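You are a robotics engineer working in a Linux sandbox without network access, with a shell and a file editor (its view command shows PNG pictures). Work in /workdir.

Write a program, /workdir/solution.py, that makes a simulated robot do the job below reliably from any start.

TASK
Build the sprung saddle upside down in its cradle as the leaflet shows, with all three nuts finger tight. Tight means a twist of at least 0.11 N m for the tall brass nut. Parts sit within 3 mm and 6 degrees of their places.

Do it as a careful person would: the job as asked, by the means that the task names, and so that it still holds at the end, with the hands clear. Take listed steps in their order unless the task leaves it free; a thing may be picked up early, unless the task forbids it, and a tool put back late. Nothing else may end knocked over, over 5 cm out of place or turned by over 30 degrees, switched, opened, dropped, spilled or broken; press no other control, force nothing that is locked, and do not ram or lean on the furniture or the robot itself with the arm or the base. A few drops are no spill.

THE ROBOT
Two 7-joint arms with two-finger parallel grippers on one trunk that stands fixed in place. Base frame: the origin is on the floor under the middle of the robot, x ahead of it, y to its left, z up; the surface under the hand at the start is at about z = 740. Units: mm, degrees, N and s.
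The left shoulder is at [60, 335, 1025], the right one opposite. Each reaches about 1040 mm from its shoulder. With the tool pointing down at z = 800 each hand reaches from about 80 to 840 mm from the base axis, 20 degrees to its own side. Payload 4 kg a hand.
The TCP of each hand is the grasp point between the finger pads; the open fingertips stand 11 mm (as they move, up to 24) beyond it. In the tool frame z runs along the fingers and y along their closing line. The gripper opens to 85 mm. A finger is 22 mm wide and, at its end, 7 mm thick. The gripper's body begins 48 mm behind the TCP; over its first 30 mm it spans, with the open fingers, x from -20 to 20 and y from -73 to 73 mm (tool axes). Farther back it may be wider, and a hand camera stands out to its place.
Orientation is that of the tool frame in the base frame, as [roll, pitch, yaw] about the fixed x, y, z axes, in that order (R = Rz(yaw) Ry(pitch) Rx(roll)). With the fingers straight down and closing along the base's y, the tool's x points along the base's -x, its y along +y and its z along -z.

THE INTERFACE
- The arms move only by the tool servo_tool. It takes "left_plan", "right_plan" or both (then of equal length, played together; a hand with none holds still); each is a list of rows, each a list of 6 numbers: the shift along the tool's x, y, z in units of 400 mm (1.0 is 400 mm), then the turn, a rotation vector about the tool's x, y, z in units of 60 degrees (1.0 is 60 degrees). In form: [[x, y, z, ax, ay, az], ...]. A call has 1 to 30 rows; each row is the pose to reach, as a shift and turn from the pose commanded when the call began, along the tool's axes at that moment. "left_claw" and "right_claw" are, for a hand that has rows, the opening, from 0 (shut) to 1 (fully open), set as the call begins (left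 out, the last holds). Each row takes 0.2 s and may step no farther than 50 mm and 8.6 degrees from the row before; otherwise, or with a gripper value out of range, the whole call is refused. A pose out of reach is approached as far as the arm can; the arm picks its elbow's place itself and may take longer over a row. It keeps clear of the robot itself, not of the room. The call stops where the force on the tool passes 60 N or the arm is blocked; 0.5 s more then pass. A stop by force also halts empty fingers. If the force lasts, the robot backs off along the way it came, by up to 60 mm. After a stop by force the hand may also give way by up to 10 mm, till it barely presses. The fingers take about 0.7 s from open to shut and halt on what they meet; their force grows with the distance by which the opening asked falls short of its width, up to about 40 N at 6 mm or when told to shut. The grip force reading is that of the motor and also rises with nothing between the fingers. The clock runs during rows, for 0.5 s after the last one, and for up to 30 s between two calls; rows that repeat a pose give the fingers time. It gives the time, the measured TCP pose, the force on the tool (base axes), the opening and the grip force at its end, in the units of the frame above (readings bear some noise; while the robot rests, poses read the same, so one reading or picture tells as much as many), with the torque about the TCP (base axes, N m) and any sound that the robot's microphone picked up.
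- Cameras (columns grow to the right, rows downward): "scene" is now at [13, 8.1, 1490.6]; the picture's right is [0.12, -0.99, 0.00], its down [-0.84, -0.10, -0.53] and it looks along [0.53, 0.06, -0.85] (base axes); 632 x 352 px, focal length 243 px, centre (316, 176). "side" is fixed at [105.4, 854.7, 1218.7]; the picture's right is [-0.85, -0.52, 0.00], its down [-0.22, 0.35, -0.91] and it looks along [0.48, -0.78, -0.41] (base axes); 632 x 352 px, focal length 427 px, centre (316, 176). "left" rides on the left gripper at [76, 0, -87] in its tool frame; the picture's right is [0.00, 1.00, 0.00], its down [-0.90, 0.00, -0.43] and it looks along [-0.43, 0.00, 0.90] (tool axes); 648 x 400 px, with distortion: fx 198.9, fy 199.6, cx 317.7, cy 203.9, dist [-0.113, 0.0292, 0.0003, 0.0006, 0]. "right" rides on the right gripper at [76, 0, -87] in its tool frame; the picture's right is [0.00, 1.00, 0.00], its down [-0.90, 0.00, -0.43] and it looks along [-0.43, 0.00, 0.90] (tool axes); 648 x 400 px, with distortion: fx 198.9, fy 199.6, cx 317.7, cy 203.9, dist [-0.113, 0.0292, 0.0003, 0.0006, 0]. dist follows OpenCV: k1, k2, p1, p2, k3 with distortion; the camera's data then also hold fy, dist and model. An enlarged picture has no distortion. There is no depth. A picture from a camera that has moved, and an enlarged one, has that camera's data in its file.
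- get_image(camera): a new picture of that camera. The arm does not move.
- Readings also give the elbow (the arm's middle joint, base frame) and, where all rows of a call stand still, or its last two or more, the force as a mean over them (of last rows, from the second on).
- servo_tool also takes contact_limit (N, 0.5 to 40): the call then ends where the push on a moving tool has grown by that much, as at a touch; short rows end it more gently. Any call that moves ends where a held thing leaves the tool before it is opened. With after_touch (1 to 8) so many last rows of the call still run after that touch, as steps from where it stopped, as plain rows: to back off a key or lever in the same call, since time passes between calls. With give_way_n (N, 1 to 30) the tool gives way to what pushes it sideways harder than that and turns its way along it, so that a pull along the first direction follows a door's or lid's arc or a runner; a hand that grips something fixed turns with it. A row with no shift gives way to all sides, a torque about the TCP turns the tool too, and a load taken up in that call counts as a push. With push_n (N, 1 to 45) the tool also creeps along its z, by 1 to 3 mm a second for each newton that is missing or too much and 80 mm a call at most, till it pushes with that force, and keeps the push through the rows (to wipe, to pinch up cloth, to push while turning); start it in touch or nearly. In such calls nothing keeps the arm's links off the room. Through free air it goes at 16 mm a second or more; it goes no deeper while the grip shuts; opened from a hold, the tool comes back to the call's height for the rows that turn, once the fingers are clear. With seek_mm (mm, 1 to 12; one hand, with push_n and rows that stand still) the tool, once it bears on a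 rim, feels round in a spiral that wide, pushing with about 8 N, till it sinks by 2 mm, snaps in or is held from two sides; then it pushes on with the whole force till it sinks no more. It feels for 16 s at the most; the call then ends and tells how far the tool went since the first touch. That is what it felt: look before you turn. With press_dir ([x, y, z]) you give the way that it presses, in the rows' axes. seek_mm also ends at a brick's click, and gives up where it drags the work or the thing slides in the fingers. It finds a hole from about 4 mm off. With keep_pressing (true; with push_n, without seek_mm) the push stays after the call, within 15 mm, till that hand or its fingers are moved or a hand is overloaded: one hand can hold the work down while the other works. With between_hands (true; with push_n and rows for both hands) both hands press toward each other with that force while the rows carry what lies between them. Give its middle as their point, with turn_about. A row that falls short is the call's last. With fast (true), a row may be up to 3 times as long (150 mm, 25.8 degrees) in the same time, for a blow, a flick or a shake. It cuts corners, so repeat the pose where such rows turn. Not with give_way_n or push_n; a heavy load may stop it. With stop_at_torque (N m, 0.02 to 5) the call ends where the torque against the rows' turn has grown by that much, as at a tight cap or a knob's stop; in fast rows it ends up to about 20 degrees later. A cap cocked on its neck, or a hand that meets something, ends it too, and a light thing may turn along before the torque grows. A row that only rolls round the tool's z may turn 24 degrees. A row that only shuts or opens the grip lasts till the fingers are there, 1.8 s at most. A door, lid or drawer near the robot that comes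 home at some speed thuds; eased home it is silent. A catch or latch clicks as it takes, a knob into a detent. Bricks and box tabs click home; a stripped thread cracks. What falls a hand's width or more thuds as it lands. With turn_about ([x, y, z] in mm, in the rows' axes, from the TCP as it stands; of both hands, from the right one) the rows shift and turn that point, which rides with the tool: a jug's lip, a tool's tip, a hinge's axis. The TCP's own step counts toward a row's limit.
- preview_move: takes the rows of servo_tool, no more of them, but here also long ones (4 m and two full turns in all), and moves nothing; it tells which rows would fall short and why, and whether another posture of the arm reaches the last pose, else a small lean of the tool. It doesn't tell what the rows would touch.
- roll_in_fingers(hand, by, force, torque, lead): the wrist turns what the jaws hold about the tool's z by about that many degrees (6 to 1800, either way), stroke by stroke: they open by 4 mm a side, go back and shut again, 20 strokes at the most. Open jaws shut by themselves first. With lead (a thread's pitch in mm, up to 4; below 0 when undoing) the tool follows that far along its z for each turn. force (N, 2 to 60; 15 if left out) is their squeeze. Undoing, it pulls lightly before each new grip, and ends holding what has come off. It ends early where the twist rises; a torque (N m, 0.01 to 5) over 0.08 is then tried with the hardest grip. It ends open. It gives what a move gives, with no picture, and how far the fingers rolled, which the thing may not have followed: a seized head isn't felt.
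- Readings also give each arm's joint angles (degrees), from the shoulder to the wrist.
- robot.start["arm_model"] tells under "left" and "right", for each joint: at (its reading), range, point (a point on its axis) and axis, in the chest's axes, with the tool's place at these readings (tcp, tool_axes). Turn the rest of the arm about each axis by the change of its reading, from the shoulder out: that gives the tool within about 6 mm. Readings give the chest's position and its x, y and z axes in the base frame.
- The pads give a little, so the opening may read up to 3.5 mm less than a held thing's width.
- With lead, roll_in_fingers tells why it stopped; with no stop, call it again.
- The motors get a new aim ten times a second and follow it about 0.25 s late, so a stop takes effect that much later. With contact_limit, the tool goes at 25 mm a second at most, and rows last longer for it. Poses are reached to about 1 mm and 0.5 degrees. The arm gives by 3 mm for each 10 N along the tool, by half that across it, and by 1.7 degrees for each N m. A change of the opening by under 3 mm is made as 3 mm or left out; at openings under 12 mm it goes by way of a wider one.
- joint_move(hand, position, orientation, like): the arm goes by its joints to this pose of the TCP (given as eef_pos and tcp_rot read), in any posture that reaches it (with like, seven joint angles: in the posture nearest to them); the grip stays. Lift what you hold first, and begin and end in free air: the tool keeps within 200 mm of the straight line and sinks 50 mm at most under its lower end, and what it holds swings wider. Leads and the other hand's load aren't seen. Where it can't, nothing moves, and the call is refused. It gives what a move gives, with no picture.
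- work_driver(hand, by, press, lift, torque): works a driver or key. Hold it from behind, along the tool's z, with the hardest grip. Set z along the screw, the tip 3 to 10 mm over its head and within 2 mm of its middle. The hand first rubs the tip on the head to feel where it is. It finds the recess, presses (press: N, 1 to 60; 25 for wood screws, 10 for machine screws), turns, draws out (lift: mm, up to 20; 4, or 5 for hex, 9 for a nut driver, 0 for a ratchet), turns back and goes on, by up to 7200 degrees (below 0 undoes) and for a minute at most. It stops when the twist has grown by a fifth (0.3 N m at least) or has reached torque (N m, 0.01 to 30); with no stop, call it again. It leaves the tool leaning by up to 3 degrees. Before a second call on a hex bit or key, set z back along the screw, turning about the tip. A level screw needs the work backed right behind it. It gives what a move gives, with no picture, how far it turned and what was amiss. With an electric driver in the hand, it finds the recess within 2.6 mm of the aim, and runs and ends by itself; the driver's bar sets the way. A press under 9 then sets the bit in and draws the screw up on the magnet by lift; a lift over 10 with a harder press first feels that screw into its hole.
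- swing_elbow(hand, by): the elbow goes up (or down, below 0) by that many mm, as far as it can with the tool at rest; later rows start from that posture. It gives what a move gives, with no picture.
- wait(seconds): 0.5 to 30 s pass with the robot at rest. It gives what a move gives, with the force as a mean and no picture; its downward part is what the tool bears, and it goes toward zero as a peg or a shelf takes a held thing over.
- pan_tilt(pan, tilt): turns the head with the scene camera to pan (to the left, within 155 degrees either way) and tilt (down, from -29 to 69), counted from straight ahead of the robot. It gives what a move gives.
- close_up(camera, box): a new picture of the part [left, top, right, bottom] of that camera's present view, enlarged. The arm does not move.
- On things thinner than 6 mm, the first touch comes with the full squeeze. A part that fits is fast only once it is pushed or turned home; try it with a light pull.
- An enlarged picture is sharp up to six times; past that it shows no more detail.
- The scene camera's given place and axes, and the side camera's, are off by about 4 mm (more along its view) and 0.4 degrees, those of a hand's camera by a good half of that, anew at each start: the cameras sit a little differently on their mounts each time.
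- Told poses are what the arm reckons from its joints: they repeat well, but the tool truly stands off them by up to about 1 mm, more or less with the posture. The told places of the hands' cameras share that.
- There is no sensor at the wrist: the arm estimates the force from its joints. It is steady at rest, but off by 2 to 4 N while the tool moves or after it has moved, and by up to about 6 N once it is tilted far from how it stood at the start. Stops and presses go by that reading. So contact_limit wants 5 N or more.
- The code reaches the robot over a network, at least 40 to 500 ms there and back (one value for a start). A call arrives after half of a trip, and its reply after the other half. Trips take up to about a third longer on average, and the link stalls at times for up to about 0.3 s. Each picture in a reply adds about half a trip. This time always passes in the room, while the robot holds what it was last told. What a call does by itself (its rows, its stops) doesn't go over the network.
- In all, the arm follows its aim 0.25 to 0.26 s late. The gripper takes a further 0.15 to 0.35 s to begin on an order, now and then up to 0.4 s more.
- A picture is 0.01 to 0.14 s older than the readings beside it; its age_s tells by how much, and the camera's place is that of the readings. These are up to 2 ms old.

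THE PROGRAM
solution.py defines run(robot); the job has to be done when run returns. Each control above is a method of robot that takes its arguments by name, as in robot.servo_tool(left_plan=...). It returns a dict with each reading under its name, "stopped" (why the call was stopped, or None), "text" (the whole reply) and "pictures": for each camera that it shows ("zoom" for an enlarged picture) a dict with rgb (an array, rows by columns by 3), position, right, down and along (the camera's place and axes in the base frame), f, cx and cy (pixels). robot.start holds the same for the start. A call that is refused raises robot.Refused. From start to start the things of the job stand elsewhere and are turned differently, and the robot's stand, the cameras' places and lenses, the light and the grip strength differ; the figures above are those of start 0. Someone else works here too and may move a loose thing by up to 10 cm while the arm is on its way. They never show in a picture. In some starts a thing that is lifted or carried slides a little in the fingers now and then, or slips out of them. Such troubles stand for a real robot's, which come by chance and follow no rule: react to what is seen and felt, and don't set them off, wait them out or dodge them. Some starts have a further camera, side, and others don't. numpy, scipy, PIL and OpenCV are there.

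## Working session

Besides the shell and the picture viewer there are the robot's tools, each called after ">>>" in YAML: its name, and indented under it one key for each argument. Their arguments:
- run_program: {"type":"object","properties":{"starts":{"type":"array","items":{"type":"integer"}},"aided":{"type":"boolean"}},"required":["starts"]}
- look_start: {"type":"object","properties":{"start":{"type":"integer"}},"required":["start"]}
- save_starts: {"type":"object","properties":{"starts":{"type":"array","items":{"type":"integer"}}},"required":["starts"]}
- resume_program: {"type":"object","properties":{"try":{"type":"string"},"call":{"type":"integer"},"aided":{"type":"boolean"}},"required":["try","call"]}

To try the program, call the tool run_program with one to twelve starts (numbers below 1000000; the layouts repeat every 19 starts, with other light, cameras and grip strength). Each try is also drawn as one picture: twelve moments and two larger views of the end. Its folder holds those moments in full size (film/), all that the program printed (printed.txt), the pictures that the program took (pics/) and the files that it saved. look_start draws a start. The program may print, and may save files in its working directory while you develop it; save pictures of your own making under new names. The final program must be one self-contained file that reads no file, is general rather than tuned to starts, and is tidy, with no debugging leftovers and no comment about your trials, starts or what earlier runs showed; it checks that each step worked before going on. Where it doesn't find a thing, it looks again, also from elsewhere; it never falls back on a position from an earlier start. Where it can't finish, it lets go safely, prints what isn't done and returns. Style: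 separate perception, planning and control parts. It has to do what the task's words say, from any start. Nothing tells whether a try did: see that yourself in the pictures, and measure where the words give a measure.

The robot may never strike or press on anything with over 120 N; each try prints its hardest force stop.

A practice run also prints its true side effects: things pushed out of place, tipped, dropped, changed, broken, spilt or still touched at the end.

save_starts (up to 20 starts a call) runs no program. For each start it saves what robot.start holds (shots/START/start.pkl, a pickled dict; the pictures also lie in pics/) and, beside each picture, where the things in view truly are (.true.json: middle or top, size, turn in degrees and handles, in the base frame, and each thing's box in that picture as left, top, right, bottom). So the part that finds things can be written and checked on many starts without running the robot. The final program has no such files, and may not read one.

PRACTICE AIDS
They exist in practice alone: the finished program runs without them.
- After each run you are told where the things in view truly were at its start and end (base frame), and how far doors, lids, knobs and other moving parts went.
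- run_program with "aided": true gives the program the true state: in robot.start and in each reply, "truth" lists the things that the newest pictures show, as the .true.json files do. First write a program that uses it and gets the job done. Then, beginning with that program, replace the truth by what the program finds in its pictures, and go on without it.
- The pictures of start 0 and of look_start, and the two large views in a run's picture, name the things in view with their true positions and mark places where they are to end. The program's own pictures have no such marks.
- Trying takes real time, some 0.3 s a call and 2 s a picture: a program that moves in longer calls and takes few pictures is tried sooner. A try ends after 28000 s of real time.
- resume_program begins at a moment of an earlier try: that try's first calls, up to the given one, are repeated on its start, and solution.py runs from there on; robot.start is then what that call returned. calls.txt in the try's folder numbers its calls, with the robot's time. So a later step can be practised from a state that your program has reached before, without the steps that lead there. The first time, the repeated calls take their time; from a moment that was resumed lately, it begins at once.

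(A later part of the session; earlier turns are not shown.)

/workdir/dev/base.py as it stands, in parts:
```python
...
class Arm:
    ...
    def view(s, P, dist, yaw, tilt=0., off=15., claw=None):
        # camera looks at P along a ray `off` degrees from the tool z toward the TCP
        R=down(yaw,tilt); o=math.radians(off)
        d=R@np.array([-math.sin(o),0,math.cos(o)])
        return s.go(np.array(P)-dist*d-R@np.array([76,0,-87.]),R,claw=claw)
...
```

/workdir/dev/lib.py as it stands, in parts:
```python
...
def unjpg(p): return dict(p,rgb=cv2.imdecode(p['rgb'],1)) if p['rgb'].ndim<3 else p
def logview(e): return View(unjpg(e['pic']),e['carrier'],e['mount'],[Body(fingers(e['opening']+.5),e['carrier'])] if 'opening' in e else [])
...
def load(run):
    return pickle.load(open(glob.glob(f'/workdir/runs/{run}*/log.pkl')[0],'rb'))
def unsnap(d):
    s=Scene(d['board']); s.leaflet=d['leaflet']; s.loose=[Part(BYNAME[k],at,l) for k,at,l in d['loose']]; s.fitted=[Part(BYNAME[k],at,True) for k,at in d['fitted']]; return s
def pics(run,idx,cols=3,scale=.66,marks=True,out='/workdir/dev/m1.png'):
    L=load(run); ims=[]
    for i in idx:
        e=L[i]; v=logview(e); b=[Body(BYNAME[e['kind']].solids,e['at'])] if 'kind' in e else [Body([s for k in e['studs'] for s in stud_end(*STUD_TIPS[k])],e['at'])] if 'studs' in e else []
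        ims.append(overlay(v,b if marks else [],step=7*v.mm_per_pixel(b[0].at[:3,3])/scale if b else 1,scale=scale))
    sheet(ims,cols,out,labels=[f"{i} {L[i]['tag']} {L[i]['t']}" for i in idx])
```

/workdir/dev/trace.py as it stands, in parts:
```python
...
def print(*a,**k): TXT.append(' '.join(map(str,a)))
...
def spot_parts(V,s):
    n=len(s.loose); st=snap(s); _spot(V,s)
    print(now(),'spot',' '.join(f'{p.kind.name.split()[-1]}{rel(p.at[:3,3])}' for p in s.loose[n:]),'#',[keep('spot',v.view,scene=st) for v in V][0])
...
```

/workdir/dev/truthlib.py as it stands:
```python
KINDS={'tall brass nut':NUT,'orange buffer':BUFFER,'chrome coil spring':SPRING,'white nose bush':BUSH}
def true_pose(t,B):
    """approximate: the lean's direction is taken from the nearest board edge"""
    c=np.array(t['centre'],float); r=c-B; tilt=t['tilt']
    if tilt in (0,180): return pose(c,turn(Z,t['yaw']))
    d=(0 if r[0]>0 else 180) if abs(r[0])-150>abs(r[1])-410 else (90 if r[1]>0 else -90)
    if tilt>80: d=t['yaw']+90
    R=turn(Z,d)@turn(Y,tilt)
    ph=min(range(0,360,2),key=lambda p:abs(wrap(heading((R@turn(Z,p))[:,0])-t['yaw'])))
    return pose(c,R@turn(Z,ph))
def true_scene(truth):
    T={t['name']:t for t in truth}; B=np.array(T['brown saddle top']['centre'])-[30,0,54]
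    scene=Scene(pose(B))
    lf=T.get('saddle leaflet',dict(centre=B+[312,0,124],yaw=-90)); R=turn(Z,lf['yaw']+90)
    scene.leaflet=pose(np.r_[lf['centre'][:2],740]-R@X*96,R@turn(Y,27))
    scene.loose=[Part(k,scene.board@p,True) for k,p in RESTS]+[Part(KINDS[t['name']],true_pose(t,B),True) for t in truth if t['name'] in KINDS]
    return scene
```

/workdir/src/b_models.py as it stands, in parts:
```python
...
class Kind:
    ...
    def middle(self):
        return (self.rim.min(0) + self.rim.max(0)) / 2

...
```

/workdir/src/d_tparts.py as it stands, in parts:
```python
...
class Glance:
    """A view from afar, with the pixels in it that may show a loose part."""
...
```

>>> run_program:
  starts: [200,201,202,203,204,205,206,207,208,209,210,211]
  aided: true

```text
start 200: the program ran to its end; ended at 1404 s after 423 calls; force stops 0; side effects: none; picture: runs/023_start200/film.png
truly, at the start (base frame, mm): black spring seat middle [625.0, -165.0, 765.0], turned -90.0 degrees; orange buffer middle [349.0, -258.0, 758.0], turned -150.0 degrees; chrome coil spring middle [613.0, -421.0, 763.0], turned 66.0 degrees; silver spring cap middle [625.0, -240.0, 764.0], turned -90.0 degrees; black spring seat middle [555.0, -165.0, 765.0], turned -90.0 degrees; orange buffer middle [422.0, 21.0, 767.0], turned 17.0 degrees; chrome coil spring middle [354.0, -72.0, 763.0], turned 161.0 degrees; silver spring cap middle [555.0, -240.0, 764.0], turned -90.0 degrees; white nose bush middle [674.0, -331.0, 760.0], turned 141.0 degrees; black rail frame middle [500.0, 290.0, 780.0], turned 0.0 degrees; red reflector bracket middle [505.0, 430.0, 778.0], turned -90.0 degrees; tall brass nut middle [492.0, -286.0, 754.0], turned 148.0 degrees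; tall brass nut middle [429.0, -156.0, 754.0], turned 21.0 degrees; tall brass nut middle [689.0, -268.0, 747.0], turned 98.0 degrees; brown saddle top middle [555.0, 45.0, 803.0], turned -90.0 degrees; saddle job board middle [525.0, 45.0, 768.0], turned -90.0 degrees
truly, at the end (base frame, mm): black spring seat middle [500.0, -32.0, 793.0], turned -107.0 degrees; orange buffer middle [500.0, -33.0, 815.0], turned -137.0 degrees; chrome coil spring middle [609.0, -33.0, 816.0], turned 101.0 degrees; silver spring cap middle [499.0, -33.0, 838.0], turned -76.0 degrees; black spring seat middle [609.0, -33.0, 793.0], turned -106.0 degrees; orange buffer middle [609.0, -33.0, 815.0], turned -14.0 degrees; chrome coil spring middle [500.0, -32.0, 816.0], turned 146.0 degrees; silver spring cap middle [610.0, -33.0, 838.0], turned -76.0 degrees; white nose bush middle [556.0, 143.0, 800.0], turned -175.0 degrees; black rail frame middle [556.0, 55.0, 830.0], turned -90.0 degrees; red reflector bracket middle [555.0, -33.0, 863.0], turned -90.0 degrees; tall brass nut middle [500.0, -33.0, 854.0], turned 137.0 degrees; tall brass nut middle [610.0, -33.0, 854.0], turned -50.0 degrees; tall brass nut middle [555.0, 143.0, 820.0], turned -58.0 degrees
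The saddle is built and its three nuts are tight. 1403.6 END real 5093

start 201: the program ran to its end; ended at 1476 s after 443 calls; force stops 0; side effects: none; picture: runs/023_start201/film.png
truly, at the start (base frame, mm): black spring seat middle [575.0, -65.0, 765.0], turned -90.0 degrees; orange buffer middle [346.0, 184.0, 767.0], turned 8.0 degrees; chrome coil spring middle [377.0, -296.0, 763.0], turned 122.0 degrees; silver spring cap middle [575.0, -140.0, 764.0], turned -90.0 degrees; black spring seat middle [505.0, -65.0, 765.0], turned -90.0 degrees; orange buffer middle [598.0, -211.0, 767.0], turned -87.0 degrees; chrome coil spring middle [502.0, -284.0, 768.0], turned -37.0 degrees; silver spring cap middle [505.0, -140.0, 764.0], turned -90.0 degrees; white nose bush middle [609.0, -263.0, 760.0], turned 125.0 degrees; black rail frame middle [450.0, 390.0, 780.0], turned 0.0 degrees; red reflector bracket middle [455.0, 530.0, 778.0], turned -90.0 degrees; tall brass nut middle [333.0, -107.0, 754.0], turned 175.0 degrees; tall brass nut middle [524.0, -190.0, 754.0], turned -136.0 degrees; tall brass nut middle [400.0, -81.0, 754.0], turned 57.0 degrees; brown saddle top middle [505.0, 145.0, 803.0], turned -90.0 degrees; saddle job board middle [475.0, 145.0, 768.0], turned -90.0 degrees
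truly, at the end (base frame, mm): black spring seat middle [450.0, 67.0, 793.0], turned -85.0 degrees; orange buffer middle [451.0, 66.0, 815.0], turned 12.0 degrees; chrome coil spring middle [560.0, 67.0, 816.0], turned 152.0 degrees; silver spring cap middle [450.0, 67.0, 838.0], turned -60.0 degrees; black spring seat middle [560.0, 67.0, 793.0], turned -90.0 degrees; orange buffer middle [560.0, 67.0, 815.0], turned -57.0 degrees; chrome coil spring middle [450.0, 68.0, 816.0], turned -67.0 degrees; silver spring cap middle [560.0, 68.0, 838.0], turned -45.0 degrees; white nose bush middle [505.0, 243.0, 800.0], turned 169.0 degrees; black rail frame middle [505.0, 155.0, 830.0], turned -90.0 degrees; red reflector bracket middle [505.0, 67.0, 863.0], turned -90.0 degrees; tall brass nut middle [450.0, 67.0, 854.0], turned 136.0 degrees; tall brass nut middle [560.0, 67.0, 854.0], turned -141.0 degrees; tall brass nut middle [505.0, 243.0, 820.0], turned 3.0 degrees
The saddle is built and its three nuts are tight. 1475.8 END real 5156

start 202: the simulator could not run this start; take another

start 203: the program ran to its end; ended at 1998 s after 755 calls; force stops 0; side effects: none; picture: runs/023_start203/film.png
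truly, at the start (base frame, mm): black spring seat middle [525.0, -165.0, 765.0], turned -90.0 degrees; orange buffer middle [720.0, -318.0, 758.0], turned -148.0 degrees; chrome coil spring middle [308.0, -294.0, 772.0], turned -165.0 degrees; silver spring cap middle [525.0, -240.0, 764.0], turned -90.0 degrees; black spring seat middle [455.0, -165.0, 765.0], turned -90.0 degrees; orange buffer middle [567.0, -410.0, 758.0], turned -68.0 degrees; chrome coil spring middle [309.0, -33.0, 772.0], turned 137.0 degrees; silver spring cap middle [455.0, -240.0, 764.0], turned -90.0 degrees; white nose bush middle [695.0, -202.0, 751.0], turned 170.0 degrees; black rail frame middle [400.0, 290.0, 780.0], turned 0.0 degrees; red reflector bracket middle [405.0, 430.0, 778.0], turned -90.0 degrees; tall brass nut middle [366.0, -309.0, 754.0], turned 157.0 degrees; tall brass nut middle [529.0, -310.0, 754.0], turned -92.0 degrees; tall brass nut middle [523.0, -108.0, 754.0], turned 93.0 degrees; brown saddle top middle [455.0, 45.0, 803.0], turned -90.0 degrees; saddle job board middle [425.0, 45.0, 768.0], turned -90.0 degrees
truly, at the end (base frame, mm): black spring seat middle [400.0, -33.0, 793.0], turned -90.0 degrees; orange buffer middle [401.0, -33.0, 815.0], turned -88.0 degrees; chrome coil spring middle [509.0, -33.0, 816.0], turned -142.0 degrees; silver spring cap middle [401.0, -33.0, 838.0], turned -60.0 degrees; black spring seat middle [510.0, -33.0, 793.0], turned -104.0 degrees; orange buffer middle [510.0, -33.0, 815.0], turned -22.0 degrees; chrome coil spring middle [401.0, -33.0, 816.0], turned 120.0 degrees; silver spring cap middle [510.0, -33.0, 838.0], turned -75.0 degrees; white nose bush middle [456.0, 143.0, 800.0], turned 125.0 degrees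; black rail frame middle [456.0, 55.0, 830.0], turned -90.0 degrees; red reflector bracket middle [456.0, -33.0, 863.0], turned -90.0 degrees; tall brass nut middle [455.0, 143.0, 820.0], turned -157.0 degrees; tall brass nut middle [401.0, -33.0, 854.0], turned 27.0 degrees; tall brass nut middle [511.0, -33.0, 854.0], turned 101.0 degrees
Not done: nut on the nose stud 1998.4 END real 5744

start 204: the simulator could not run this start; take another

start 205: the simulator could not run this start; take another

start 206: the simulator could not run this start; take another

start 207: the program ran to its end; ended at 1519 s after 442 calls; force stops 0; side effects: none; picture: runs/023_start207/film.png
truly, at the start (base frame, mm): black spring seat middle [525.0, -215.0, 765.0], turned -90.0 degrees; orange buffer middle [419.0, -350.0, 767.0], turned 152.0 degrees; chrome coil spring middle [300.0, -148.0, 772.0], turned -89.0 degrees; silver spring cap middle [525.0, -290.0, 764.0], turned -90.0 degrees; black spring seat middle [455.0, -215.0, 765.0], turned -90.0 degrees; orange buffer middle [312.0, -13.0, 767.0], turned 149.0 degrees; chrome coil spring middle [344.0, -474.0, 763.0], turned 10.0 degrees; silver spring cap middle [455.0, -290.0, 764.0], turned -90.0 degrees; white nose bush middle [699.0, -288.0, 751.0], turned -161.0 degrees; black rail frame middle [400.0, 240.0, 780.0], turned 0.0 degrees; red reflector bracket middle [405.0, 380.0, 778.0], turned -90.0 degrees; tall brass nut middle [241.0, -216.0, 745.0], turned -43.0 degrees; tall brass nut middle [303.0, -87.0, 754.0], turned 17.0 degrees; tall brass nut middle [634.0, -402.0, 745.0], turned 117.0 degrees; brown saddle top middle [455.0, -5.0, 803.0], turned -90.0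 degrees; saddle job board middle [425.0, -5.0, 768.0], turned -90.0 degrees
truly, at the end (base frame, mm): black spring seat middle [400.0, -83.0, 793.0], turned -105.0 degrees; orange buffer middle [510.0, -83.0, 815.0], turned -179.0 degrees; chrome coil spring middle [511.0, -83.0, 816.0], turned -104.0 degrees; silver spring cap middle [400.0, -83.0, 838.0], turned -60.0 degrees; black spring seat middle [510.0, -83.0, 793.0], turned -106.0 degrees; orange buffer middle [400.0, -83.0, 815.0], turned 134.0 degrees; chrome coil spring middle [400.0, -83.0, 816.0], turned 68.0 degrees; silver spring cap middle [510.0, -83.0, 838.0], turned -60.0 degrees; white nose bush middle [456.0, 93.0, 800.0], turned -131.0 degrees; black rail frame middle [456.0, 5.0, 830.0], turned -90.0 degrees; red reflector bracket middle [455.0, -83.0, 863.0], turned -90.0 degrees; tall brass nut middle [455.0, 93.0, 820.0], turned -59.0 degrees; tall brass nut middle [510.0, -83.0, 854.0], turned -19.0 degrees; tall brass nut middle [400.0, -83.0, 854.0], turned 152.0 degrees
The saddle is built and its three nuts are tight. 1519.0 END real 5148

start 208: the simulator could not run this start; take another

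start 209: the program ran to its end; ended at 1387 s after 450 calls; force stops 0; side effects: none; picture: runs/023_start209/film.png
truly, at the start (base frame, mm): black spring seat middle [625.0, -115.0, 765.0], turned -90.0 degrees; orange buffer middle [388.0, 57.0, 767.0], turned -4.0 degrees; chrome coil spring middle [362.0, -105.0, 769.0], turned 72.0 degrees; silver spring cap middle [625.0, -190.0, 764.0], turned -90.0 degrees; black spring seat middle [555.0, -115.0, 765.0], turned -90.0 degrees; orange buffer middle [400.0, -167.0, 767.0], turned 150.0 degrees; chrome coil spring middle [443.0, -380.0, 763.0], turned 80.0 degrees; silver spring cap middle [555.0, -190.0, 764.0], turned -90.0 degrees; white nose bush middle [640.0, -364.0, 751.0], turned -25.0 degrees; black rail frame middle [500.0, 340.0, 780.0], turned 0.0 degrees; red reflector bracket middle [505.0, 480.0, 778.0], turned -90.0 degrees; tall brass nut middle [649.0, -298.0, 754.0], turned 105.0 degrees; tall brass nut middle [496.0, -86.0, 754.0], turned -149.0 degrees; tall brass nut middle [484.0, -235.0, 754.0], turned -132.0 degrees; brown saddle top middle [555.0, 95.0, 803.0], turned -90.0 degrees; saddle job board middle [525.0, 95.0, 768.0], turned -90.0 degrees
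truly, at the end (base frame, mm): black spring seat middle [500.0, 17.0, 793.0], turned -90.0 degrees; orange buffer middle [500.0, 17.0, 815.0], turned -4.0 degrees; chrome coil spring middle [500.0, 18.0, 816.0], turned -158.0 degrees; silver spring cap middle [500.0, 17.0, 838.0], turned -75.0 degrees; black spring seat middle [609.0, 17.0, 793.0], turned -105.0 degrees; orange buffer middle [609.0, 17.0, 815.0], turned -179.0 degrees; chrome coil spring middle [609.0, 17.0, 816.0], turned 116.0 degrees; silver spring cap middle [609.0, 17.0, 838.0], turned -75.0 degrees; white nose bush middle [555.0, 193.0, 800.0], turned 36.0 degrees; black rail frame middle [555.0, 105.0, 830.0], turned -90.0 degrees; red reflector bracket middle [555.0, 17.0, 863.0], turned -90.0 degrees; tall brass nut middle [610.0, 17.0, 854.0], turned 96.0 degrees; tall brass nut middle [555.0, 193.0, 820.0], turned -117.0 degrees; tall brass nut middle [500.0, 17.0, 854.0], turned -150.0 degrees
The saddle is built and its three nuts are tight. 1387.3 END real 5269

start 210: the simulator could not run this start; take another

start 211: the simulator could not run this start; take another
```

```bash
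cd /workdir; for d in runs/023_*; do echo $d $(ls $d | tr '\n' ' ') $(wc -l < $d/calls.txt 2>/dev/null); done; free -m; dmesg 2>/dev/null | tail -5; cat /sys/fs/cgroup/memory.events 2>/dev/null; cat /sys/fs/cgroup/memory.max /sys/fs/cgroup/memory.peak 2>/dev/null; df -h /workdir | tail -1
```

```text
runs/023_start200 calls.txt elb.pkl film film.png log.pkl pics printed.txt solution.py trace.txt 423
runs/023_start201 calls.txt elb.pkl film film.png log.pkl pics printed.txt solution.py trace.txt 443
runs/023_start202 pics printed.txt solution.py
runs/023_start203 calls.txt elb.pkl film film.png log.pkl pics printed.txt solution.py trace.txt 755
runs/023_start204 pics printed.txt solution.py
runs/023_start205 pics printed.txt solution.py
runs/023_start206 pics printed.txt solution.py
runs/023_start207 calls.txt elb.pkl film film.png log.pkl pics printed.txt solution.py trace.txt 442
runs/023_start208 pics printed.txt solution.py
runs/023_start209 calls.txt elb.pkl film film.png log.pkl pics printed.txt solution.py trace.txt 450
runs/023_start210 pics printed.txt solution.py
runs/023_start211 pics printed.txt solution.py
               total        used        free      shared  buff/cache   available
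Mem:            3984         360        3494          13         362        3624
Swap:              0           0           0
/dev/vda        252G  4.9G   77G   7% /bash: runs/023_start202/calls.txt: No such file or directory
bash: runs/023_start204/calls.txt: No such file or directory
bash: runs/023_start205/calls.txt: No such file or directory
bash: runs/023_start206/calls.txt: No such file or directory
bash: runs/023_start208/calls.txt: No such file or directory
bash: runs/023_start210/calls.txt: No such file or directory
bash: runs/023_start211/calls.txt: No such file or directory
```

```bash
cd /workdir; grep -n "HITCH\|TRUTH\|Giving\|!!" runs/023_start*/trace.txt | cut -c6-220
```

```text
023_start201/trace.txt:139: 988.1 HITCH nut on the near rear stud the fingers did not close on the nut [ -75. -225.   27.] w 0.0
023_start201/trace.txt:141: 996.0 TRUTH [([-142.0, -251.0, 5.0], 0), ([86.0, -77.0, 105.0], 0), ([2.0, -217.0, 5.0], 0)]
023_start203/trace.txt:76: 365.3 HITCH coil spring on the near rear stud the coil spring is not seen in its place [  15. -184.  146.] w 48.6
023_start203/trace.txt:78: 372.6 TRUTH [([84.0, -78.0, 66.0], 0), ([-70.0, -143.0, 22.0], 0)]
023_start203/trace.txt:152: 998.2    !! servo_tool ['heard: thud'] elbows [64.9, 336.0, 1446.1] [215.9, -269.2, 1411.0]
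023_start203/trace.txt:155: 998.2 HITCH nut on the near rear stud the right arm stopped: stopped in row 14 (right hand): the held thing left the tool; the commanded pose is now the measured one [  10. -190.  165.] w
023_start203/trace.txt:157:1005.1 TRUTH [([-59.0, -354.0, 4.0], 0), ([6.0, -284.0, 4.0], 180), ([86.0, -78.0, 104.0], 0)]
023_start203/trace.txt:163:1025.7 HITCH nut on the near rear stud the fingers did not close on the nut [ -59. -354.   27.] w 0.0
023_start203/trace.txt:165:1032.6 TRUTH [([-39.0, -307.0, 4.0], 0), ([6.0, -284.0, 4.0], 180), ([86.0, -78.0, 104.0], 0)]
023_start203/trace.txt:198:1498.5 HITCH nut on the nose stud the nut does not get tight [ 29.  98. 145.] w 0.0
023_start203/trace.txt:200:1506.5 TRUTH [([30.0, 98.0, 70.0], 0), ([-24.0, -78.0, 104.0], 180), ([86.0, -78.0, 104.0], 0)]
023_start203/trace.txt:204:1509.6 HITCH nut on the nose stud the fingers cannot get at the nut [ 28. 201. 133.] w 49.9
023_start203/trace.txt:206:1516.4 TRUTH [([30.0, 98.0, 70.0], 0), ([-24.0, -78.0, 104.0], 180), ([86.0, -78.0, 104.0], 0)]
023_start203/trace.txt:217:1569.3 HITCH nut on the nose stud the fingers cannot get at the nut [114.  56. 127.] w 50.6
023_start203/trace.txt:219:1590.0 TRUTH [([30.0, 98.0, 70.0], 0), ([-24.0, -78.0, 104.0], 180), ([86.0, -78.0, 104.0], 0)]
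023_start203/trace.txt:225:1602.9 HITCH nut on the nose stud the fingers cannot get at the nut [114.  55. 125.] w 50.6
023_start203/trace.txt:227:1623.6 TRUTH [([30.0, 98.0, 70.0], 0), ([-24.0, -78.0, 104.0], 180), ([86.0, -78.0, 104.0], 0)]
023_start203/trace.txt:233:1636.5 HITCH nut on the nose stud the fingers cannot get at the nut [113.  54. 126.] w 50.6
023_start203/trace.txt:235:1654.5 TRUTH [([30.0, 98.0, 70.0], 0), ([-24.0, -78.0, 104.0], 180), ([86.0, -78.0, 104.0], 0)]
023_start203/trace.txt:242:1671.9 HITCH nut on the nose stud the fingers cannot get at the nut [105. 106. 125.] w 50.6
023_start203/trace.txt:244:1690.0 TRUTH [([30.0, 98.0, 70.0], 0), ([-24.0, -78.0, 104.0], 180), ([86.0, -78.0, 104.0], 0)]
023_start203/trace.txt:250:1702.6 HITCH nut on the nose stud the fingers cannot get at the nut [113.  54. 126.] w 50.6
023_start203/trace.txt:252:1723.6 TRUTH [([30.0, 98.0, 70.0], 0), ([-24.0, -78.0, 104.0], 180), ([86.0, -78.0, 104.0], 0)]
023_start203/trace.txt:258:1736.0 HITCH nut on the nose stud the fingers cannot get at the nut [114.  55. 125.] w 50.6
023_start203/trace.txt:260:1757.2 TRUTH [([30.0, 98.0, 70.0], 0), ([-24.0, -78.0, 104.0], 180), ([86.0, -78.0, 104.0], 0)]
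023_start203/trace.txt:266:1770.0 HITCH nut on the nose stud the fingers cannot get at the nut [113.  54. 125.] w 50.6
023_start203/trace.txt:268:1791.0 TRUTH [([30.0, 98.0, 70.0], 0), ([-24.0, -78.0, 104.0], 180), ([86.0, -78.0, 104.0], 0)]
023_start203/trace.txt:274:1803.7 HITCH nut on the nose stud the fingers cannot get at the nut [114.  54. 126.] w 50.6
023_start203/trace.txt:276:1824.9 TRUTH [([30.0, 98.0, 70.0], 0), ([-24.0, -78.0, 104.0], 180), ([86.0, -78.0, 104.0], 0)]
023_start203/trace.txt:283:1838.9 HITCH nut on the nose stud the fingers cannot get at the nut [113.  53. 125.] w 50.6
023_start203/trace.txt:285:1860.5 TRUTH [([30.0, 98.0, 70.0], 0), ([-24.0, -78.0, 104.0], 180), ([86.0, -78.0, 104.0], 0)]
023_start203/trace.txt:291:1873.4 HITCH nut on the nose stud the fingers cannot get at the nut [114.  55. 124.] w 50.6
023_start203/trace.txt:293:1894.8 TRUTH [([30.0, 98.0, 70.0], 0), ([-24.0, -78.0, 104.0], 180), ([86.0, -78.0, 104.0], 0)]
023_start203/trace.txt:299:1908.1 HITCH nut on the nose stud the fingers cannot get at the nut [113.  54. 126.] w 50.6
023_start203/trace.txt:301:1926.1 TRUTH [([30.0, 98.0, 70.0], 0), ([-24.0, -78.0, 104.0], 180), ([86.0, -78.0, 104.0], 0)]
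023_start203/trace.txt:308:1940.5 HITCH nut on the nose stud the fingers cannot get at the nut [114.  55. 127.] w 50.6
023_start203/trace.txt:310:1962.3 TRUTH [([30.0, 98.0, 70.0], 0), ([-24.0, -78.0, 104.0], 180), ([86.0, -78.0, 104.0], 0)]
023_start203/trace.txt:316:1975.0 HITCH nut on the nose stud the fingers cannot get at the nut [115.  54. 127.] w 50.6
023_start203/trace.txt:318:1992.5 TRUTH [([30.0, 98.0, 70.0], 0), ([-24.0, -78.0, 104.0], 180), ([86.0, -78.0, 104.0], 0)]
023_start203/trace.txt:319:Giving up: the nut on the nose stud has failed too often
023_start207/trace.txt:155:1258.5    !! servo_tool ['heard: thud'] elbows [65.1, 335.9, 1445.8] [226.0, -338.0, 1411.0]
023_start207/trace.txt:158:1258.5 HITCH nut on the nose stud the right arm stopped: stopped in row 9 (right hand): the held thing left the tool; the commanded pose is now the measured one [  48. -377.  165.] w 0.0
023_start207/trace.txt:160:1266.0 TRUTH [([20.0, -374.0, 5.0], 0), ([84.0, -78.0, 105.0], 0), ([-26.0, -78.0, 105.0], 0)]
```

```bash
cd /workdir; for s in 202 204 205 206 208 210 211; do d=runs/023_start$s; echo $s pics $(ls $d/pics | wc -l) last $(ls -t --time-style=full-iso -l $d/pics | sed -n 2p | awk '{print $7,$9}') printed: $(head -c 300 $d/printed.txt); done; for s in 200 201 203; do d=runs/023_start$s; echo $s $(ls $d/pics | wc -l) $(ls -t --time-style=full-iso -l $d/pics | sed -n 2p | awk '{print $7,$9}'); ls -la $d/log.pkl; done; sed -n 183,217p runs/023_start203/trace.txt | cut -c1-330
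```

```text
202 pics 190 last 00:00:00.000000000 000_left.json printed:
204 pics 196 last 00:00:00.000000000 000_left.json printed:
205 pics 234 last 00:00:00.000000000 000_left.json printed:
206 pics 206 last 00:00:00.000000000 000_left.json printed:
208 pics 186 last 00:00:00.000000000 000_left.json printed:
210 pics 190 last 00:00:00.000000000 000_left.json printed:
211 pics 186 last 00:00:00.000000000 000_left.json printed:
200 258 00:00:00.000000000 000_left.json
-rw-r--r-- 1 agent agent 10965524 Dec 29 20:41 runs/023_start200/log.pkl
201 282 00:00:00.000000000 000_left.json
-rw-r--r-- 1 agent agent 15343798 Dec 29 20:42 runs/023_start201/log.pkl
203 636 00:00:00.000000000 000_left.json
-rw-r--r-- 1 agent agent 33407638 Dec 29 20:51 runs/023_start203/log.pkl
1280.4   fitted nut 0.84 [-0.73 -0.13 -0.51] | true [-1.12  0.   -0.29] tilt 180 # 167
1280.4 -- plan_fitting nut on the nose stud nut [ -40. -307.    5.] right g0 cost 3.8 lean 0/0 drop 0 to [30. 98. 99.]
1284.4   again 0.80 [0.28 0.04 0.  ] | true [-0.71 -0.29 -1.14] tilt 0 # 168
1291.0   held 0.54 1 [0.24 0.   0.  ] [-0.   -0.19  0.  ] w 14.1 | true [ 0.11  0.1  -0.14] tilt 0 # 169
1291.0   held 0.54 0 [-0.05 -0.04  0.07] [-0.   -0.02 -0.  ] w 14.1 | true [ 0.16  0.07 -0.07] tilt 0 # 170
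1301.8   held 0.57 0 [-0.   -0.02 -0.96] [ 0.    0.16 -0.  ] w 14.1 | true [-0.59  0.38  0.18] tilt 0 # 171
1301.8   studs 0.69 [-0.67 -0.41  0.  ] # 172
1309.7   lowered [ 0.1   0.09 -0.25] [1.1 1.  2.9]
1358.7    * roll_in_fingers {'hand': 'right', 'by': 720.0, 'lead': 1.25, 'torque': 0.2} -> None [30. 98. 96.] z 845.4 F [0.6, 1.7, 0.2] w 22.1 ['fingers rolled: 720.0', 'strokes: 5']
1358.7   fitted nut 0.86 [-0.01 -0.75  5.55] | true [-0.19  0.35  4.81] tilt 0 # 173
1430.9    * roll_in_fingers {'hand': 'right', 'by': 900.0, 'lead': 1.25, 'torque': 0.2} -> None [30. 98. 95.] z 844.3 F [0.0, 1.4, -0.9] w 22.1 ['fingers rolled: 890.0', 'strokes: 6']
1430.9   fitted nut 0.77 [ 0.13 -0.16  1.63] | true [-0.19  0.35  1.81] tilt 0 # 174
1496.7    * roll_in_fingers {'hand': 'right', 'by': 900.0, 'lead': 1.25, 'torque': 0.2} -> the grip shut on nothing [ 29.  98. 100.] z 849.4 F [-0.8, 0.5, 1.4] w 0.0 ['fingers rolled: 540.0', 'strokes: 5', 'stopped: the grip shut on nothing']
1496.7   fitted nut 0.21 [-0.7   0.   -0.59] | true [-0.19  0.35 -0.19] tilt 0 # 175
nut on the nose stud: the nut does not get tight
1498.5 HITCH nut on the nose stud the nut does not get tight [ 29.  98. 145.] w 0.0
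1506.5 board_again 0.64 [-0.03  0.02  0.03  0.01 -0.   -0.13] # 176
1506.5 TRUTH [([30.0, 98.0, 70.0], 0), ([-24.0, -78.0, 104.0], 180), ([86.0, -78.0, 104.0], 0)]
1509.6   fitted nut 0.61 [-0.11 -0.56 -0.47] | true [-0.19  0.35 -0.19] tilt 0 # 177
1509.6 -- plan_fitting nut on the nose stud nut [30. 98. 70.] None
nut on the nose stud: the fingers cannot get at the nut
1509.6 HITCH nut on the nose stud the fingers cannot get at the nut [ 28. 201. 133.] w 49.9
1516.4 board_again 0.64 [-0.03 -0.02  0.01  0.01 -0.   -0.14] # 178
1516.4 TRUTH [([30.0, 98.0, 70.0], 0), ([-24.0, -78.0, 104.0], 180), ([86.0, -78.0, 104.0], 0)]
1516.4 sightings nut [(0.35, [27.0, -276.0, 19.0]), (0.35, [-118.0, 241.0, 18.0]), (0.34, [95.0, -277.0, 19.0]), (0.32, [14.0, 80.0, 7.0])] [([30.0, 98.0, 70.0], 0), ([-24.0, -78.0, 104.0], 180), ([86.0, -78.0, 104.0], 0)] # [179]
1526.5   locate nut 0.29 [  36. -286.    7.] moved [  9.67 -10.34 -12.  ] tilt 90 colour [0.0, 0.0] | true [ 49.56 208.83  97.35] tilt 0 # 187
1535.7   locate nut 0.25 [-112.  248.    5.] moved [  6.18   7.23 -13.  ] tilt 0 colour [0.0, 0.0] | true [ 141.89 -149.47   64.85] tilt 0 # 189
1546.2   locate nut 0.28 [ 106. -287.    7.] moved [ 11.18 -10.09 -12.  ] tilt 90 colour [0.0, 0.0] | true [-20.21 209.13  97.35] tilt 0 # 191
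1555.5   locate nut 0.21 [ 44. 196.   4.] moved [15.98 -5.3  -6.16] tilt 11 colour [0.0, 0.0] | true [-14.38 -97.1   66.51] tilt 0 # 193
1566.5    * swing_elbow {'hand': 'right', 'by': 200} -> None [-63.  65. 108.] z 858.1 F [0.7, 0.7, -1.7] w 50.6 []
1569.3   locate nut 0.59 [ 9. 95.  7.] moved [-5.04 15.01 -0.02] tilt 80 colour [0.0, 0.56] | true [20.3   3.35 63.37] tilt 0 # 195
1569.3 -- plan_fitting nut on the nose stud nut [ 9. 95.  7.] None
1569.3 -- plan_standing nut on the nose stud nut [ 9. 95.  7.] None
nut on the nose stud: the fingers cannot get at the nut
1569.3 HITCH nut on the nose stud the fingers cannot get at the nut [114.  56. 127.] w 50.6
```

```bash
cd /workdir; for s in 200 201 203 207 209; do echo == $s; grep "roll_in\|fitted nut" runs/023_start$s/trace.txt | sed "s/{'hand': //; s/, 'lead': 1.25, 'torque': 0.2}//; s/\* roll_in_fingers//; s/'fingers rolled: //; s/, 'stopped:.*//" | cut -c1-190 | awk '/fitted/{printf "   >> %s %s %s %s\n",$4,$5,$6,$7; next}{printf "%s",$0}'; done
```

```text
== 200
 738.8     'right', 'by': 720.0 -> None [ 84. -79. 130.] z 879.9 F [-0.5, -0.1, -0.8] w 22.0 [720.0', 'strokes: 6']   >> 0.72 [ 0.67 -0.1
 801.5     'right', 'by': 900.0 -> None [ 85. -78. 129.] z 878.9 F [0.4, -1.2, 0.8] w 22.0 [880.0', 'strokes: 6']   >> 0.73 [0.51 0.21 0.2
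 864.6     'right', 'by': 596.9396570847603 -> it turns too hard, or the strokes slip, at about 0.16 N m [ 85. -78. 129.] z 878.9 F [0.9, 0.2, -0.4] w 22.4 [500.0', 'strokes: 6'   >> 0.81 [-0.01 -0.01 -1.06]
 887.6     'right', 'by': 540.0 -> the twist at the wrist rose to the torque asked for [ 85. -78. 131.] z 880.4 F [1.3, -0.8, -0.4] w 23.2 [1.0', 'strokes: 2'   >> 0.79 [-0.07 0.09 -0.66]
   >> 0.84 [-0.15 -0.72 -1.5
 968.9     'right', 'by': 720.0 -> None [-25. -78. 131.] z 880.8 F [0.6, -0.9, 1.2] w 22.0 [720.0', 'strokes: 5']   >> 0.76 [-0.1 0.09 4.03]
1041.2     'right', 'by': 900.0 -> None [-25. -78. 130.] z 879.4 F [1.4, -1.7, 0.4] w 22.0 [900.0', 'strokes: 6']   >> 0.77 [-0.13 0.15 0.74]
1104.1     'right', 'by': 753.359310399137 -> the twist at the wrist rose to the torque asked for [-26. -78. 129.] z 879.3 F [-0.2, -1.1, 1.8] w 21.7 [510.0', 'strokes: 6'   >> 0.82 [-0.68 -0.02 -0.99]
1117.1     'right', 'by': 540.0 -> the twist at the wrist rose to the torque asked for [-25. -78. 132.] z 881.5 F [1.1, 0.4, 1.6] w 22.8 [2.0', 'strokes: 2'   >> 0.80 [-0.85 0.14 -1.04]
   >> 0.79 [-0.83 -0.04 -1.22]
1256.4     'right', 'by': 720.0 -> None [30. 99. 97.] z 847.3 F [0.0, 0.0, 0.2] w 22.0 [720.0', 'strokes: 6']   >> 0.67 [-0.65 0.03 4.49]
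1319.4     'right', 'by': 900.0 -> None [30. 98. 95.] z 845.2 F [0.6, 1.0, -1.0] w 22.0 [890.0', 'strokes: 6']   >> 0.75 [0.16 0.53 1.57]
1381.7     'right', 'by': 900.0 -> the twist at the wrist rose to the torque asked for [30. 98. 95.] z 845.2 F [0.9, -1.3, -0.3] w 22.0 [553.0', 'strokes: 6'   >> 0.74 [0.05 0.71 0.57]
1394.6     'right', 'by': 703.9700806677938 -> the twist at the wrist rose to the torque asked for [29. 98. 97.] z 847.1 F [0.7, -0.1, 1.1] w 22.0 [2.0', 'strokes: 2'   >> 0.57 [-0.66 0.01 -0.81]
   >> 0.70 [-0.02 0.7 1.08]
== 201
 827.9     'right', 'by': 720.0 -> None [ 86. -78. 130.] z 878.7 F [-0.8, 1.6, 0.1] w 22.1 [720.0', 'strokes: 6']   >> 0.77 [0.01 0.05 4.81]
 891.3     'right', 'by': 900.0 -> None [ 85. -78. 128.] z 876.9 F [-0.7, -0.7, 0.9] w 22.1 [890.0', 'strokes: 6']   >> 0.81 [ 0.03 -0.05
 954.2     'right', 'by': 900.0 -> it turns too hard, or the strokes slip, at about 0.19 N m [ 85. -78. 130.] z 878.8 F [-0.1, 1.0, -0.8] w 22.1 [490.0', 'strokes: 6'   >> 0.73 [ 0.17 0.62
 967.3     'right', 'by': 540.0 -> the twist at the wrist rose to the torque asked for [ 85. -78. 130.] z 878.8 F [-1.6, 1.0, 1.6] w 22.1 [2.0', 'strokes: 2'   >> 0.75 [ 0.16 0.62
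   >> 0.78 [ 0.67 -0.01
1079.5     'right', 'by': 720.0 -> None [-24. -78. 131.] z 880.1 F [-2.1, 0.7, 0.2] w 22.1 [720.0', 'strokes: 5']   >> 0.77 [ 0.01 -0.06
1152.1     'right', 'by': 900.0 -> None [-25. -78. 129.] z 877.7 F [-1.3, 0.7, 1.2] w 22.1 [900.0', 'strokes: 6']   >> 0.76 [-0.08 0.07 0.99]
1214.4     'right', 'by': 824.6002560836278 -> the twist at the wrist rose to the torque asked for [-25. -78. 130.] z 879.1 F [-0.9, 0.2, 0.4] w 22.4 [518.0', 'strokes: 6'   >> 0.69 [ 0.18 0.52
1236.4     'right', 'by': 540.0 -> the twist at the wrist rose to the torque asked for [-25. -78. 131.] z 879.5 F [-0.2, 0.6, 0.8] w 23.1 [2.0', 'strokes: 2'   >> 0.70 [0.01 0.6 0.95]
   >> 0.74 [-0.72 0.03 -0.42]
1327.4     'left', 'by': 720.0 -> None [31. 98. 98.] z 846.8 F [-0.2, -1.0, -1.1] w 22.1 [720.0', 'strokes: 5']   >> 0.81 [-0.63 0.04 7.04]
1400.1     'left', 'by': 900.0 -> None [30. 98. 94.] z 842.9 F [-0.9, 1.1, -1.2] w 22.1 [900.0', 'strokes: 6']   >> 0.78 [ 0.61 -0.1
1453.4     'left', 'by': 900.0 -> the twist at the wrist rose to the torque asked for [31. 98. 96.] z 844.9 F [-0.5, 0.5, -1.4] w 22.1 [531.0', 'strokes: 5'   >> 0.77 [ 0.03 -0.65
1466.7     'left', 'by': 900.0 -> the twist at the wrist rose to the torque asked for [30. 98. 98.] z 846.8 F [0.2, 0.3, -1.3] w 22.1 [2.0', 'strokes: 2'   >> 0.85 [0.01 0.01 1.41]
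   >> 0.75 [-0. -0.65 -0.18]
== 203
 831.3     'left', 'by': 720.0 -> None [ 85. -78. 131.] z 880.4 F [-0.2, 1.3, -0.4] w 22.1 [720.0', 'strokes: 5']   >> 0.79 [-0.1 -0.12 4.38]
 904.5     'left', 'by': 900.0 -> None [ 85. -78. 129.] z 878.5 F [-0.7, 1.1, 0.5] w 22.1 [900.0', 'strokes: 6']   >> 0.82 [0.01 0.08 1.63]
 959.1     'left', 'by': 900.0 -> the twist at the wrist rose to the torque asked for [ 86. -78. 130.] z 879.4 F [-0.3, 1.9, 1.0] w 22.1 [522.0', 'strokes: 5'   >> 0.81 [ 0.66 0.02
 972.0     'left', 'by': 540.0 -> the twist at the wrist rose to the torque asked for [ 85. -78. 130.] z 880.1 F [-0.6, 1.1, -0.5] w 22.1 [2.0', 'strokes: 2'   >> 0.84 [-0.66 -0.06 0.23]
   >> 0.79 [-0.09 -0.54 -0.52]
1122.2     'right', 'by': 720.0 -> None [-26. -79. 131.] z 880.4 F [0.0, 1.1, -0.9] w 22.1 [720.0', 'strokes: 5']   >> 0.56 [ 0.64 -0.
1194.3     'right', 'by': 900.0 -> None [-26. -79. 130.] z 879.3 F [0.9, -0.4, 0.0] w 22.1 [900.0', 'strokes: 6']   >> 0.69 [ 0.01 -0.11
1255.8     'right', 'by': 540.0 -> the twist at the wrist rose to the torque asked for [-26. -79. 129.] z 878.3 F [-0.6, 0.8, -0.8] w 22.1 [501.0', 'strokes: 6'   >> 0.72 [-0.67 -0.06 -1.82]
1269.2     'right', 'by': 540.0 -> the twist at the wrist rose to the torque asked for [-25. -78. 132.] z 881.5 F [-1.0, 0.2, -0.8] w 22.1 [2.0', 'strokes: 2'   >> 0.68 [-0.56 -0.13 -2.2
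   >> 0.84 [-0.73 -0.13 -0.51]
1358.7     'right', 'by': 720.0 -> None [30. 98. 96.] z 845.4 F [0.6, 1.7, 0.2] w 22.1 [720.0', 'strokes: 5']   >> 0.86 [-0.01 -0.75 5.55]
1430.9     'right', 'by': 900.0 -> None [30. 98. 95.] z 844.3 F [0.0, 1.4, -0.9] w 22.1 [890.0', 'strokes: 6']   >> 0.77 [ 0.13 -0.16
1496.7     'right', 'by': 900.0 -> the grip shut on nothing [ 29.  98. 100.] z 849.4 F [-0.8, 0.5, 1.4] w 0.0 [540.0', 'strokes: 5'   >> 0.21 [-0.7 0. -0.59]
   >> 0.61 [-0.11 -0.56 -0.47]
== 207
 807.1     'right', 'by': 720.0 -> None [ 85. -78. 129.] z 878.4 F [-0.4, 2.0, -2.0] w 21.9 [720.0', 'strokes: 5']   >> 0.67 [0.63 0.01 4.16]
 880.5     'right', 'by': 900.0 -> None [ 85. -78. 128.] z 877.5 F [-1.9, 1.4, -0.9] w 21.9 [900.0', 'strokes: 6']   >> 0.66 [ 0.65 -0.02
 936.7     'right', 'by': 837.7867819856257 -> the twist at the wrist rose to the torque asked for [ 86. -77. 131.] z 879.6 F [-0.8, -0.2, 0.7] w 21.9 [522.0', 'strokes: 5'   >> 0.70 [ 0.55 0.02
 950.9     'right', 'by': 540.0 -> the twist at the wrist rose to the torque asked for [ 85. -78. 131.] z 879.7 F [-0.4, 0.6, -0.4] w 21.9 [2.0', 'strokes: 2'   >> 0.70 [-0.02 -0.68 0.46]
   >> 0.76 [-0.1 0.64 1.23]
1043.5     'right', 'by': 720.0 -> None [-25. -78. 131.] z 880.2 F [-1.0, 0.7, 0.3] w 21.9 [720.0', 'strokes: 5']   >> 0.72 [-0.68 -0.03 5.18]
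1105.5     'right', 'by': 900.0 -> None [-25. -78. 129.] z 878.0 F [-1.9, 1.5, 0.2] w 21.9 [750.0', 'strokes: 5']   >> 0.71 [-0.69 -0.18 2.77]
1174.4     'right', 'by': 900.0 -> the twist at the wrist rose to the torque asked for [-25. -79. 130.] z 879.1 F [-1.8, 3.0, -0.9] w 21.9 [682.0', 'strokes: 6'   >> 0.64 [-0.07 0.7 -1.48]
1189.0     'right', 'by': 540.0 -> the twist at the wrist rose to the torque asked for [-25. -78. 130.] z 879.4 F [-0.1, 1.8, -1.1] w 21.9 [2.0', 'strokes: 2'   >> 0.62 [-0.11 0.73 -1.5
   >> 0.78 [-0.74 -0.19 -0.06]
1361.8     'right', 'by': 720.0 -> None [29. 98. 98.] z 847.4 F [-1.1, 1.7, -1.0] w 21.9 [720.0', 'strokes: 5']   >> 0.73 [-0.09 0.04 5.57]
1436.1     'right', 'by': 900.0 -> None [30. 98. 95.] z 843.8 F [-0.5, 0.1, 0.1] w 21.9 [900.0', 'strokes: 6']   >> 0.74 [-0.12 0.09 2.74]
1491.2     'right', 'by': 900.0 -> the twist at the wrist rose to the torque asked for [30. 98. 97.] z 845.8 F [-0.9, 1.7, 0.7] w 21.9 [512.0', 'strokes: 5'   >> 0.69 [ 0.42 -0.04
1505.1     'right', 'by': 790.974826152582 -> the twist at the wrist rose to the torque asked for [30. 98. 98.] z 846.7 F [-1.0, 3.5, 0.6] w 21.9 [2.0', 'strokes: 2'   >> 0.70 [ 0.52 -0.02
   >> 0.65 [-0.19 0.92 -0.12]
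== 209
 775.7     'right', 'by': 720.0 -> None [ 86. -78. 131.] z 880.2 F [0.0, -0.4, 1.4] w 22.2 [720.0', 'strokes: 6']   >> 0.76 [0.67 0.08 5.05]
 838.6     'right', 'by': 900.0 -> None [ 85. -78. 128.] z 877.7 F [1.0, -0.8, 0.9] w 22.2 [890.0', 'strokes: 6']   >> 0.77 [ 0.17 -0.25
 893.4     'right', 'by': 900.0 -> it turns too hard, or the strokes slip, at about 0.19 N m [ 86. -78. 130.] z 879.1 F [-2.6, -0.3, -1.0] w 21.4 [500.0', 'strokes: 5'   >> 0.73 [ 0.53 0.07
 915.8     'right', 'by': 540.0 -> the twist at the wrist rose to the torque asked for [ 86. -78. 131.] z 880.3 F [-1.0, -1.9, 0.6] w 24.2 [2.0', 'strokes: 2'   >> 0.75 [ 0.21 -0.14
   >> 0.78 [ 0.07 -0.61
 994.5     'right', 'by': 720.0 -> None [-25. -78. 131.] z 880.5 F [-1.2, -0.8, 0.1] w 22.2 [720.0', 'strokes: 5']   >> 0.83 [-0.67 -0.09 4.92]
1067.3     'right', 'by': 900.0 -> None [-26. -78. 128.] z 877.0 F [-0.8, -0.3, 2.0] w 22.2 [900.0', 'strokes: 6']   >> 0.81 [-0.67 -0.12 1.25]
1121.4     'right', 'by': 900.0 -> it turns too hard, or the strokes slip, at about 0.17 N m [-26. -78. 131.] z 879.8 F [-0.7, -0.4, 2.3] w 21.4 [500.0', 'strokes: 5'   >> 0.70 [-0.2 0.1 -1.11]
1146.5     'right', 'by': 540.0 -> the twist at the wrist rose to the torque asked for [-25. -78. 131.] z 880.0 F [0.3, 0.2, 0.0] w 24.2 [44.0', 'strokes: 3'   >> 0.85 [-0.7 -0.07 -0.15]
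   >> 0.77 [-0.72 -0.07 -0.1
1237.3     'left', 'by': 720.0 -> None [30. 98. 98.] z 846.9 F [0.5, -1.4, 1.1] w 22.2 [720.0', 'strokes: 5']   >> 0.84 [-0.69 0.04 5.6
1309.9     'left', 'by': 900.0 -> None [31. 98. 95.] z 844.2 F [1.7, -1.2, 2.2] w 22.2 [900.0', 'strokes: 6']   >> 0.85 [-0.03 0.03 2.12]
1364.3     'left', 'by': 900.0 -> the twist at the wrist rose to the torque asked for [31. 98. 96.] z 844.8 F [0.0, -1.9, 0.4] w 22.2 [522.0', 'strokes: 5'   >> 0.86 [-0.06 0.06 0.61]
1377.5     'left', 'by': 715.7776876197422 -> the twist at the wrist rose to the torque asked for [31. 99. 97.] z 845.8 F [1.2, -2.0, 1.4] w 22.2 [2.0', 'strokes: 2'   >> 0.86 [-0.07 0.1 0.67]
   >> 0.74 [ 0.01 0.05
```

```bash
cd /workdir/dev; python3 - <<'E'
exec(open('lib.py').read())
pics('023_start203',[173,174,175,177],cols=2,scale=.6,marks=False)
L=load('023_start203')
print({e['tag']:unjpg(e['pic'])['rgb'].shape for e in L[:60]})
E
grep -n "roll_in" ../runs/023_start203/calls.txt | tail -2 | cut -c1-300
```

```text
{'find_board': (352, 632, 3), 'find_leaflet': (352, 632, 3), 'pads': (398, 648, 3), 'saddle': (398, 648, 3), 'board': (352, 632, 3), 'spot': (352, 632, 3), 'locate': (398, 648, 3), 'again': (398, 648, 3), 'held': (398, 648, 3), 'stud': (398, 648, 3), 'fitted': (398, 648, 3)}
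488:488 1430.9 s roll_in_fingers
491:491 1496.7 s roll_in_fingers
```

View /workdir/dev/m1.png

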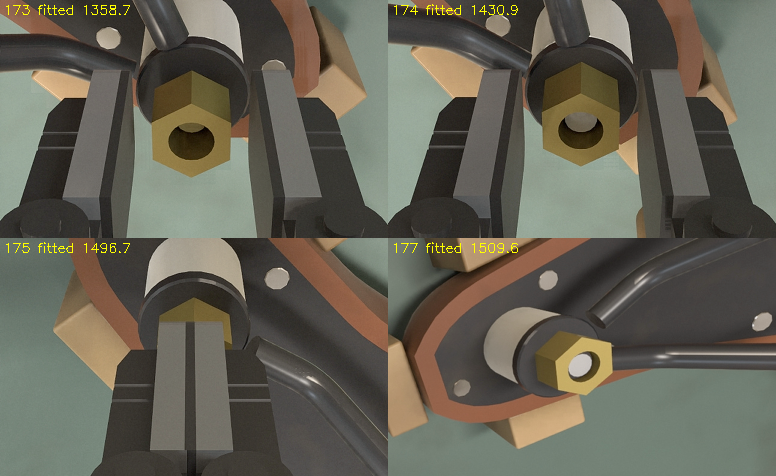

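```bash
cd /workdir/dev; cat t17.py | head -30; cat > t23.py <<'E'
exec(open('/workdir/dev/lib.py').read())
import resource
rss=lambda: resource.getrusage(resource.RUSAGE_SELF).ru_maxrss//1024
L=load('023_start207'); print('base',rss())
E=[e for e in L if e['tag']=='spot'][:8]; sc=unsnap(E[0]['scene']); t=time.process_time()
G=[Glance(logview(e),sc,[]) for e in E]; print('glances',rss(),time.process_time()-t)
spot_parts(G,sc); print('spot',rss(),time.process_time()-t,[list(g.view._maps) for g in G])
print([(p.kind.name[-4:],p.middle.round(1).tolist()) for p in sc.loose if not p.located])
E
python3 t23.py
```

```text
exec(open('/workdir/dev/lib.py').read())
import os
def surveys():
    if os.path.exists('/workdir/dev/surveys.pkl'): return pickle.load(open('/workdir/dev/surveys.pkl','rb'))
    S={}
    for f in sorted(glob.glob('/workdir/runs/02[01]_start*/log.pkl')):
        L=pickle.load(open(f,'rb')); i=[i for i,e in enumerate(L) if e['tag']=='spot'][0]; S[int(f.split('/')[-2][9:])]=L[i:i+8]
    pickle.dump(S,open('/workdir/dev/surveys.pkl','wb')); return S
HANDS=[Body(fingers(85)+fingers(50)+HOUSING,parking(s)) for s in SHOULDERS]
def name_is(kind,t): return kind.name.split()[-1] in t['name'] and (kind is not SPRING or 'coil' in t['name'])
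if __name__=='__main__':
  S=surveys(); st=collections.defaultdict(lambda:([],[]))
  for n,E in S.items():
    if len(sys.argv)>1 and str(n) not in sys.argv: continue
    sc=unsnap(E[0]['scene']); T=layout(n%19); G=[Glance(logview(e),sc,HANDS) for e in E]; t0=time.time()
    off=sc.board[:3,3]-(np.array([t for t in T if 'saddle top' in t['name']][0]['centre'])-[30,0,54]); out=[]
    _s=sightings
    def sightings(g,s,kind):
        R=_s(g,s,kind); tr=[np.array(t['centre'])+off for t in T if name_is(kind,t)]
        good=[max([f.score for f in R if np.linalg.norm(f.at[:3,3]-c)<18]+[0]) for c in tr]
        bad=[f for f in R if all(np.linalg.norm(f.at[:3,3]-c)>25 for c in tr)]
        st[kind.name][0].extend(good); st[kind.name][1].append(bad[0].score if bad else 0)
        if bad and min(good)<1.5*bad[0].score or min(good)<0.05: out.append(f'{kind.name} {np.array(good)} {(tr[int(np.argmin(good))]-sc.board[:3,3]).round()} false {bad and (round(bad[0].score,2),(bad[0].at[:3,3]-sc.board[:3,3]).round())}')
        return R
    spot_parts(G,sc); sightings=_s
    wrong=[p.kind.name for p in sc.loose if not p.located and min(np.linalg.norm(np.array(t['centre'])+off-p.at[:3,3]) for t in T if name_is(p.kind,t))>18]
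    print(n,len(sc.loose),'wrong',wrong,out,'%.1fs'%(time.time()-t0))
  for k,(g,b) in st.items(): print(k,'true',np.sort(g)[[0,1,2,len(g)//2]],'false',np.sort(b)[::-1][[0,1,2,len(b)//2]])
base 100
glances 178 0.27692256000000004
spot 266 3.2139554589999997 [[1], [1], [1], [1], [], [1], [], []]
[('ffer', [418.5, -349.5, 766.9]), ('ffer', [312.1, -13.3, 766.9]), ('nut', [633.7, -401.8, 745.6]), ('nut', [240.5, -215.7, 745.6]), ('nut', [301.8, -87.3, 754.6]), ('ring', [343.5, -475.0, 763.1]), ('ring', [298.5, -147.9, 772.1]), ('bush', [700.0, -289.1, 751.1])]
```

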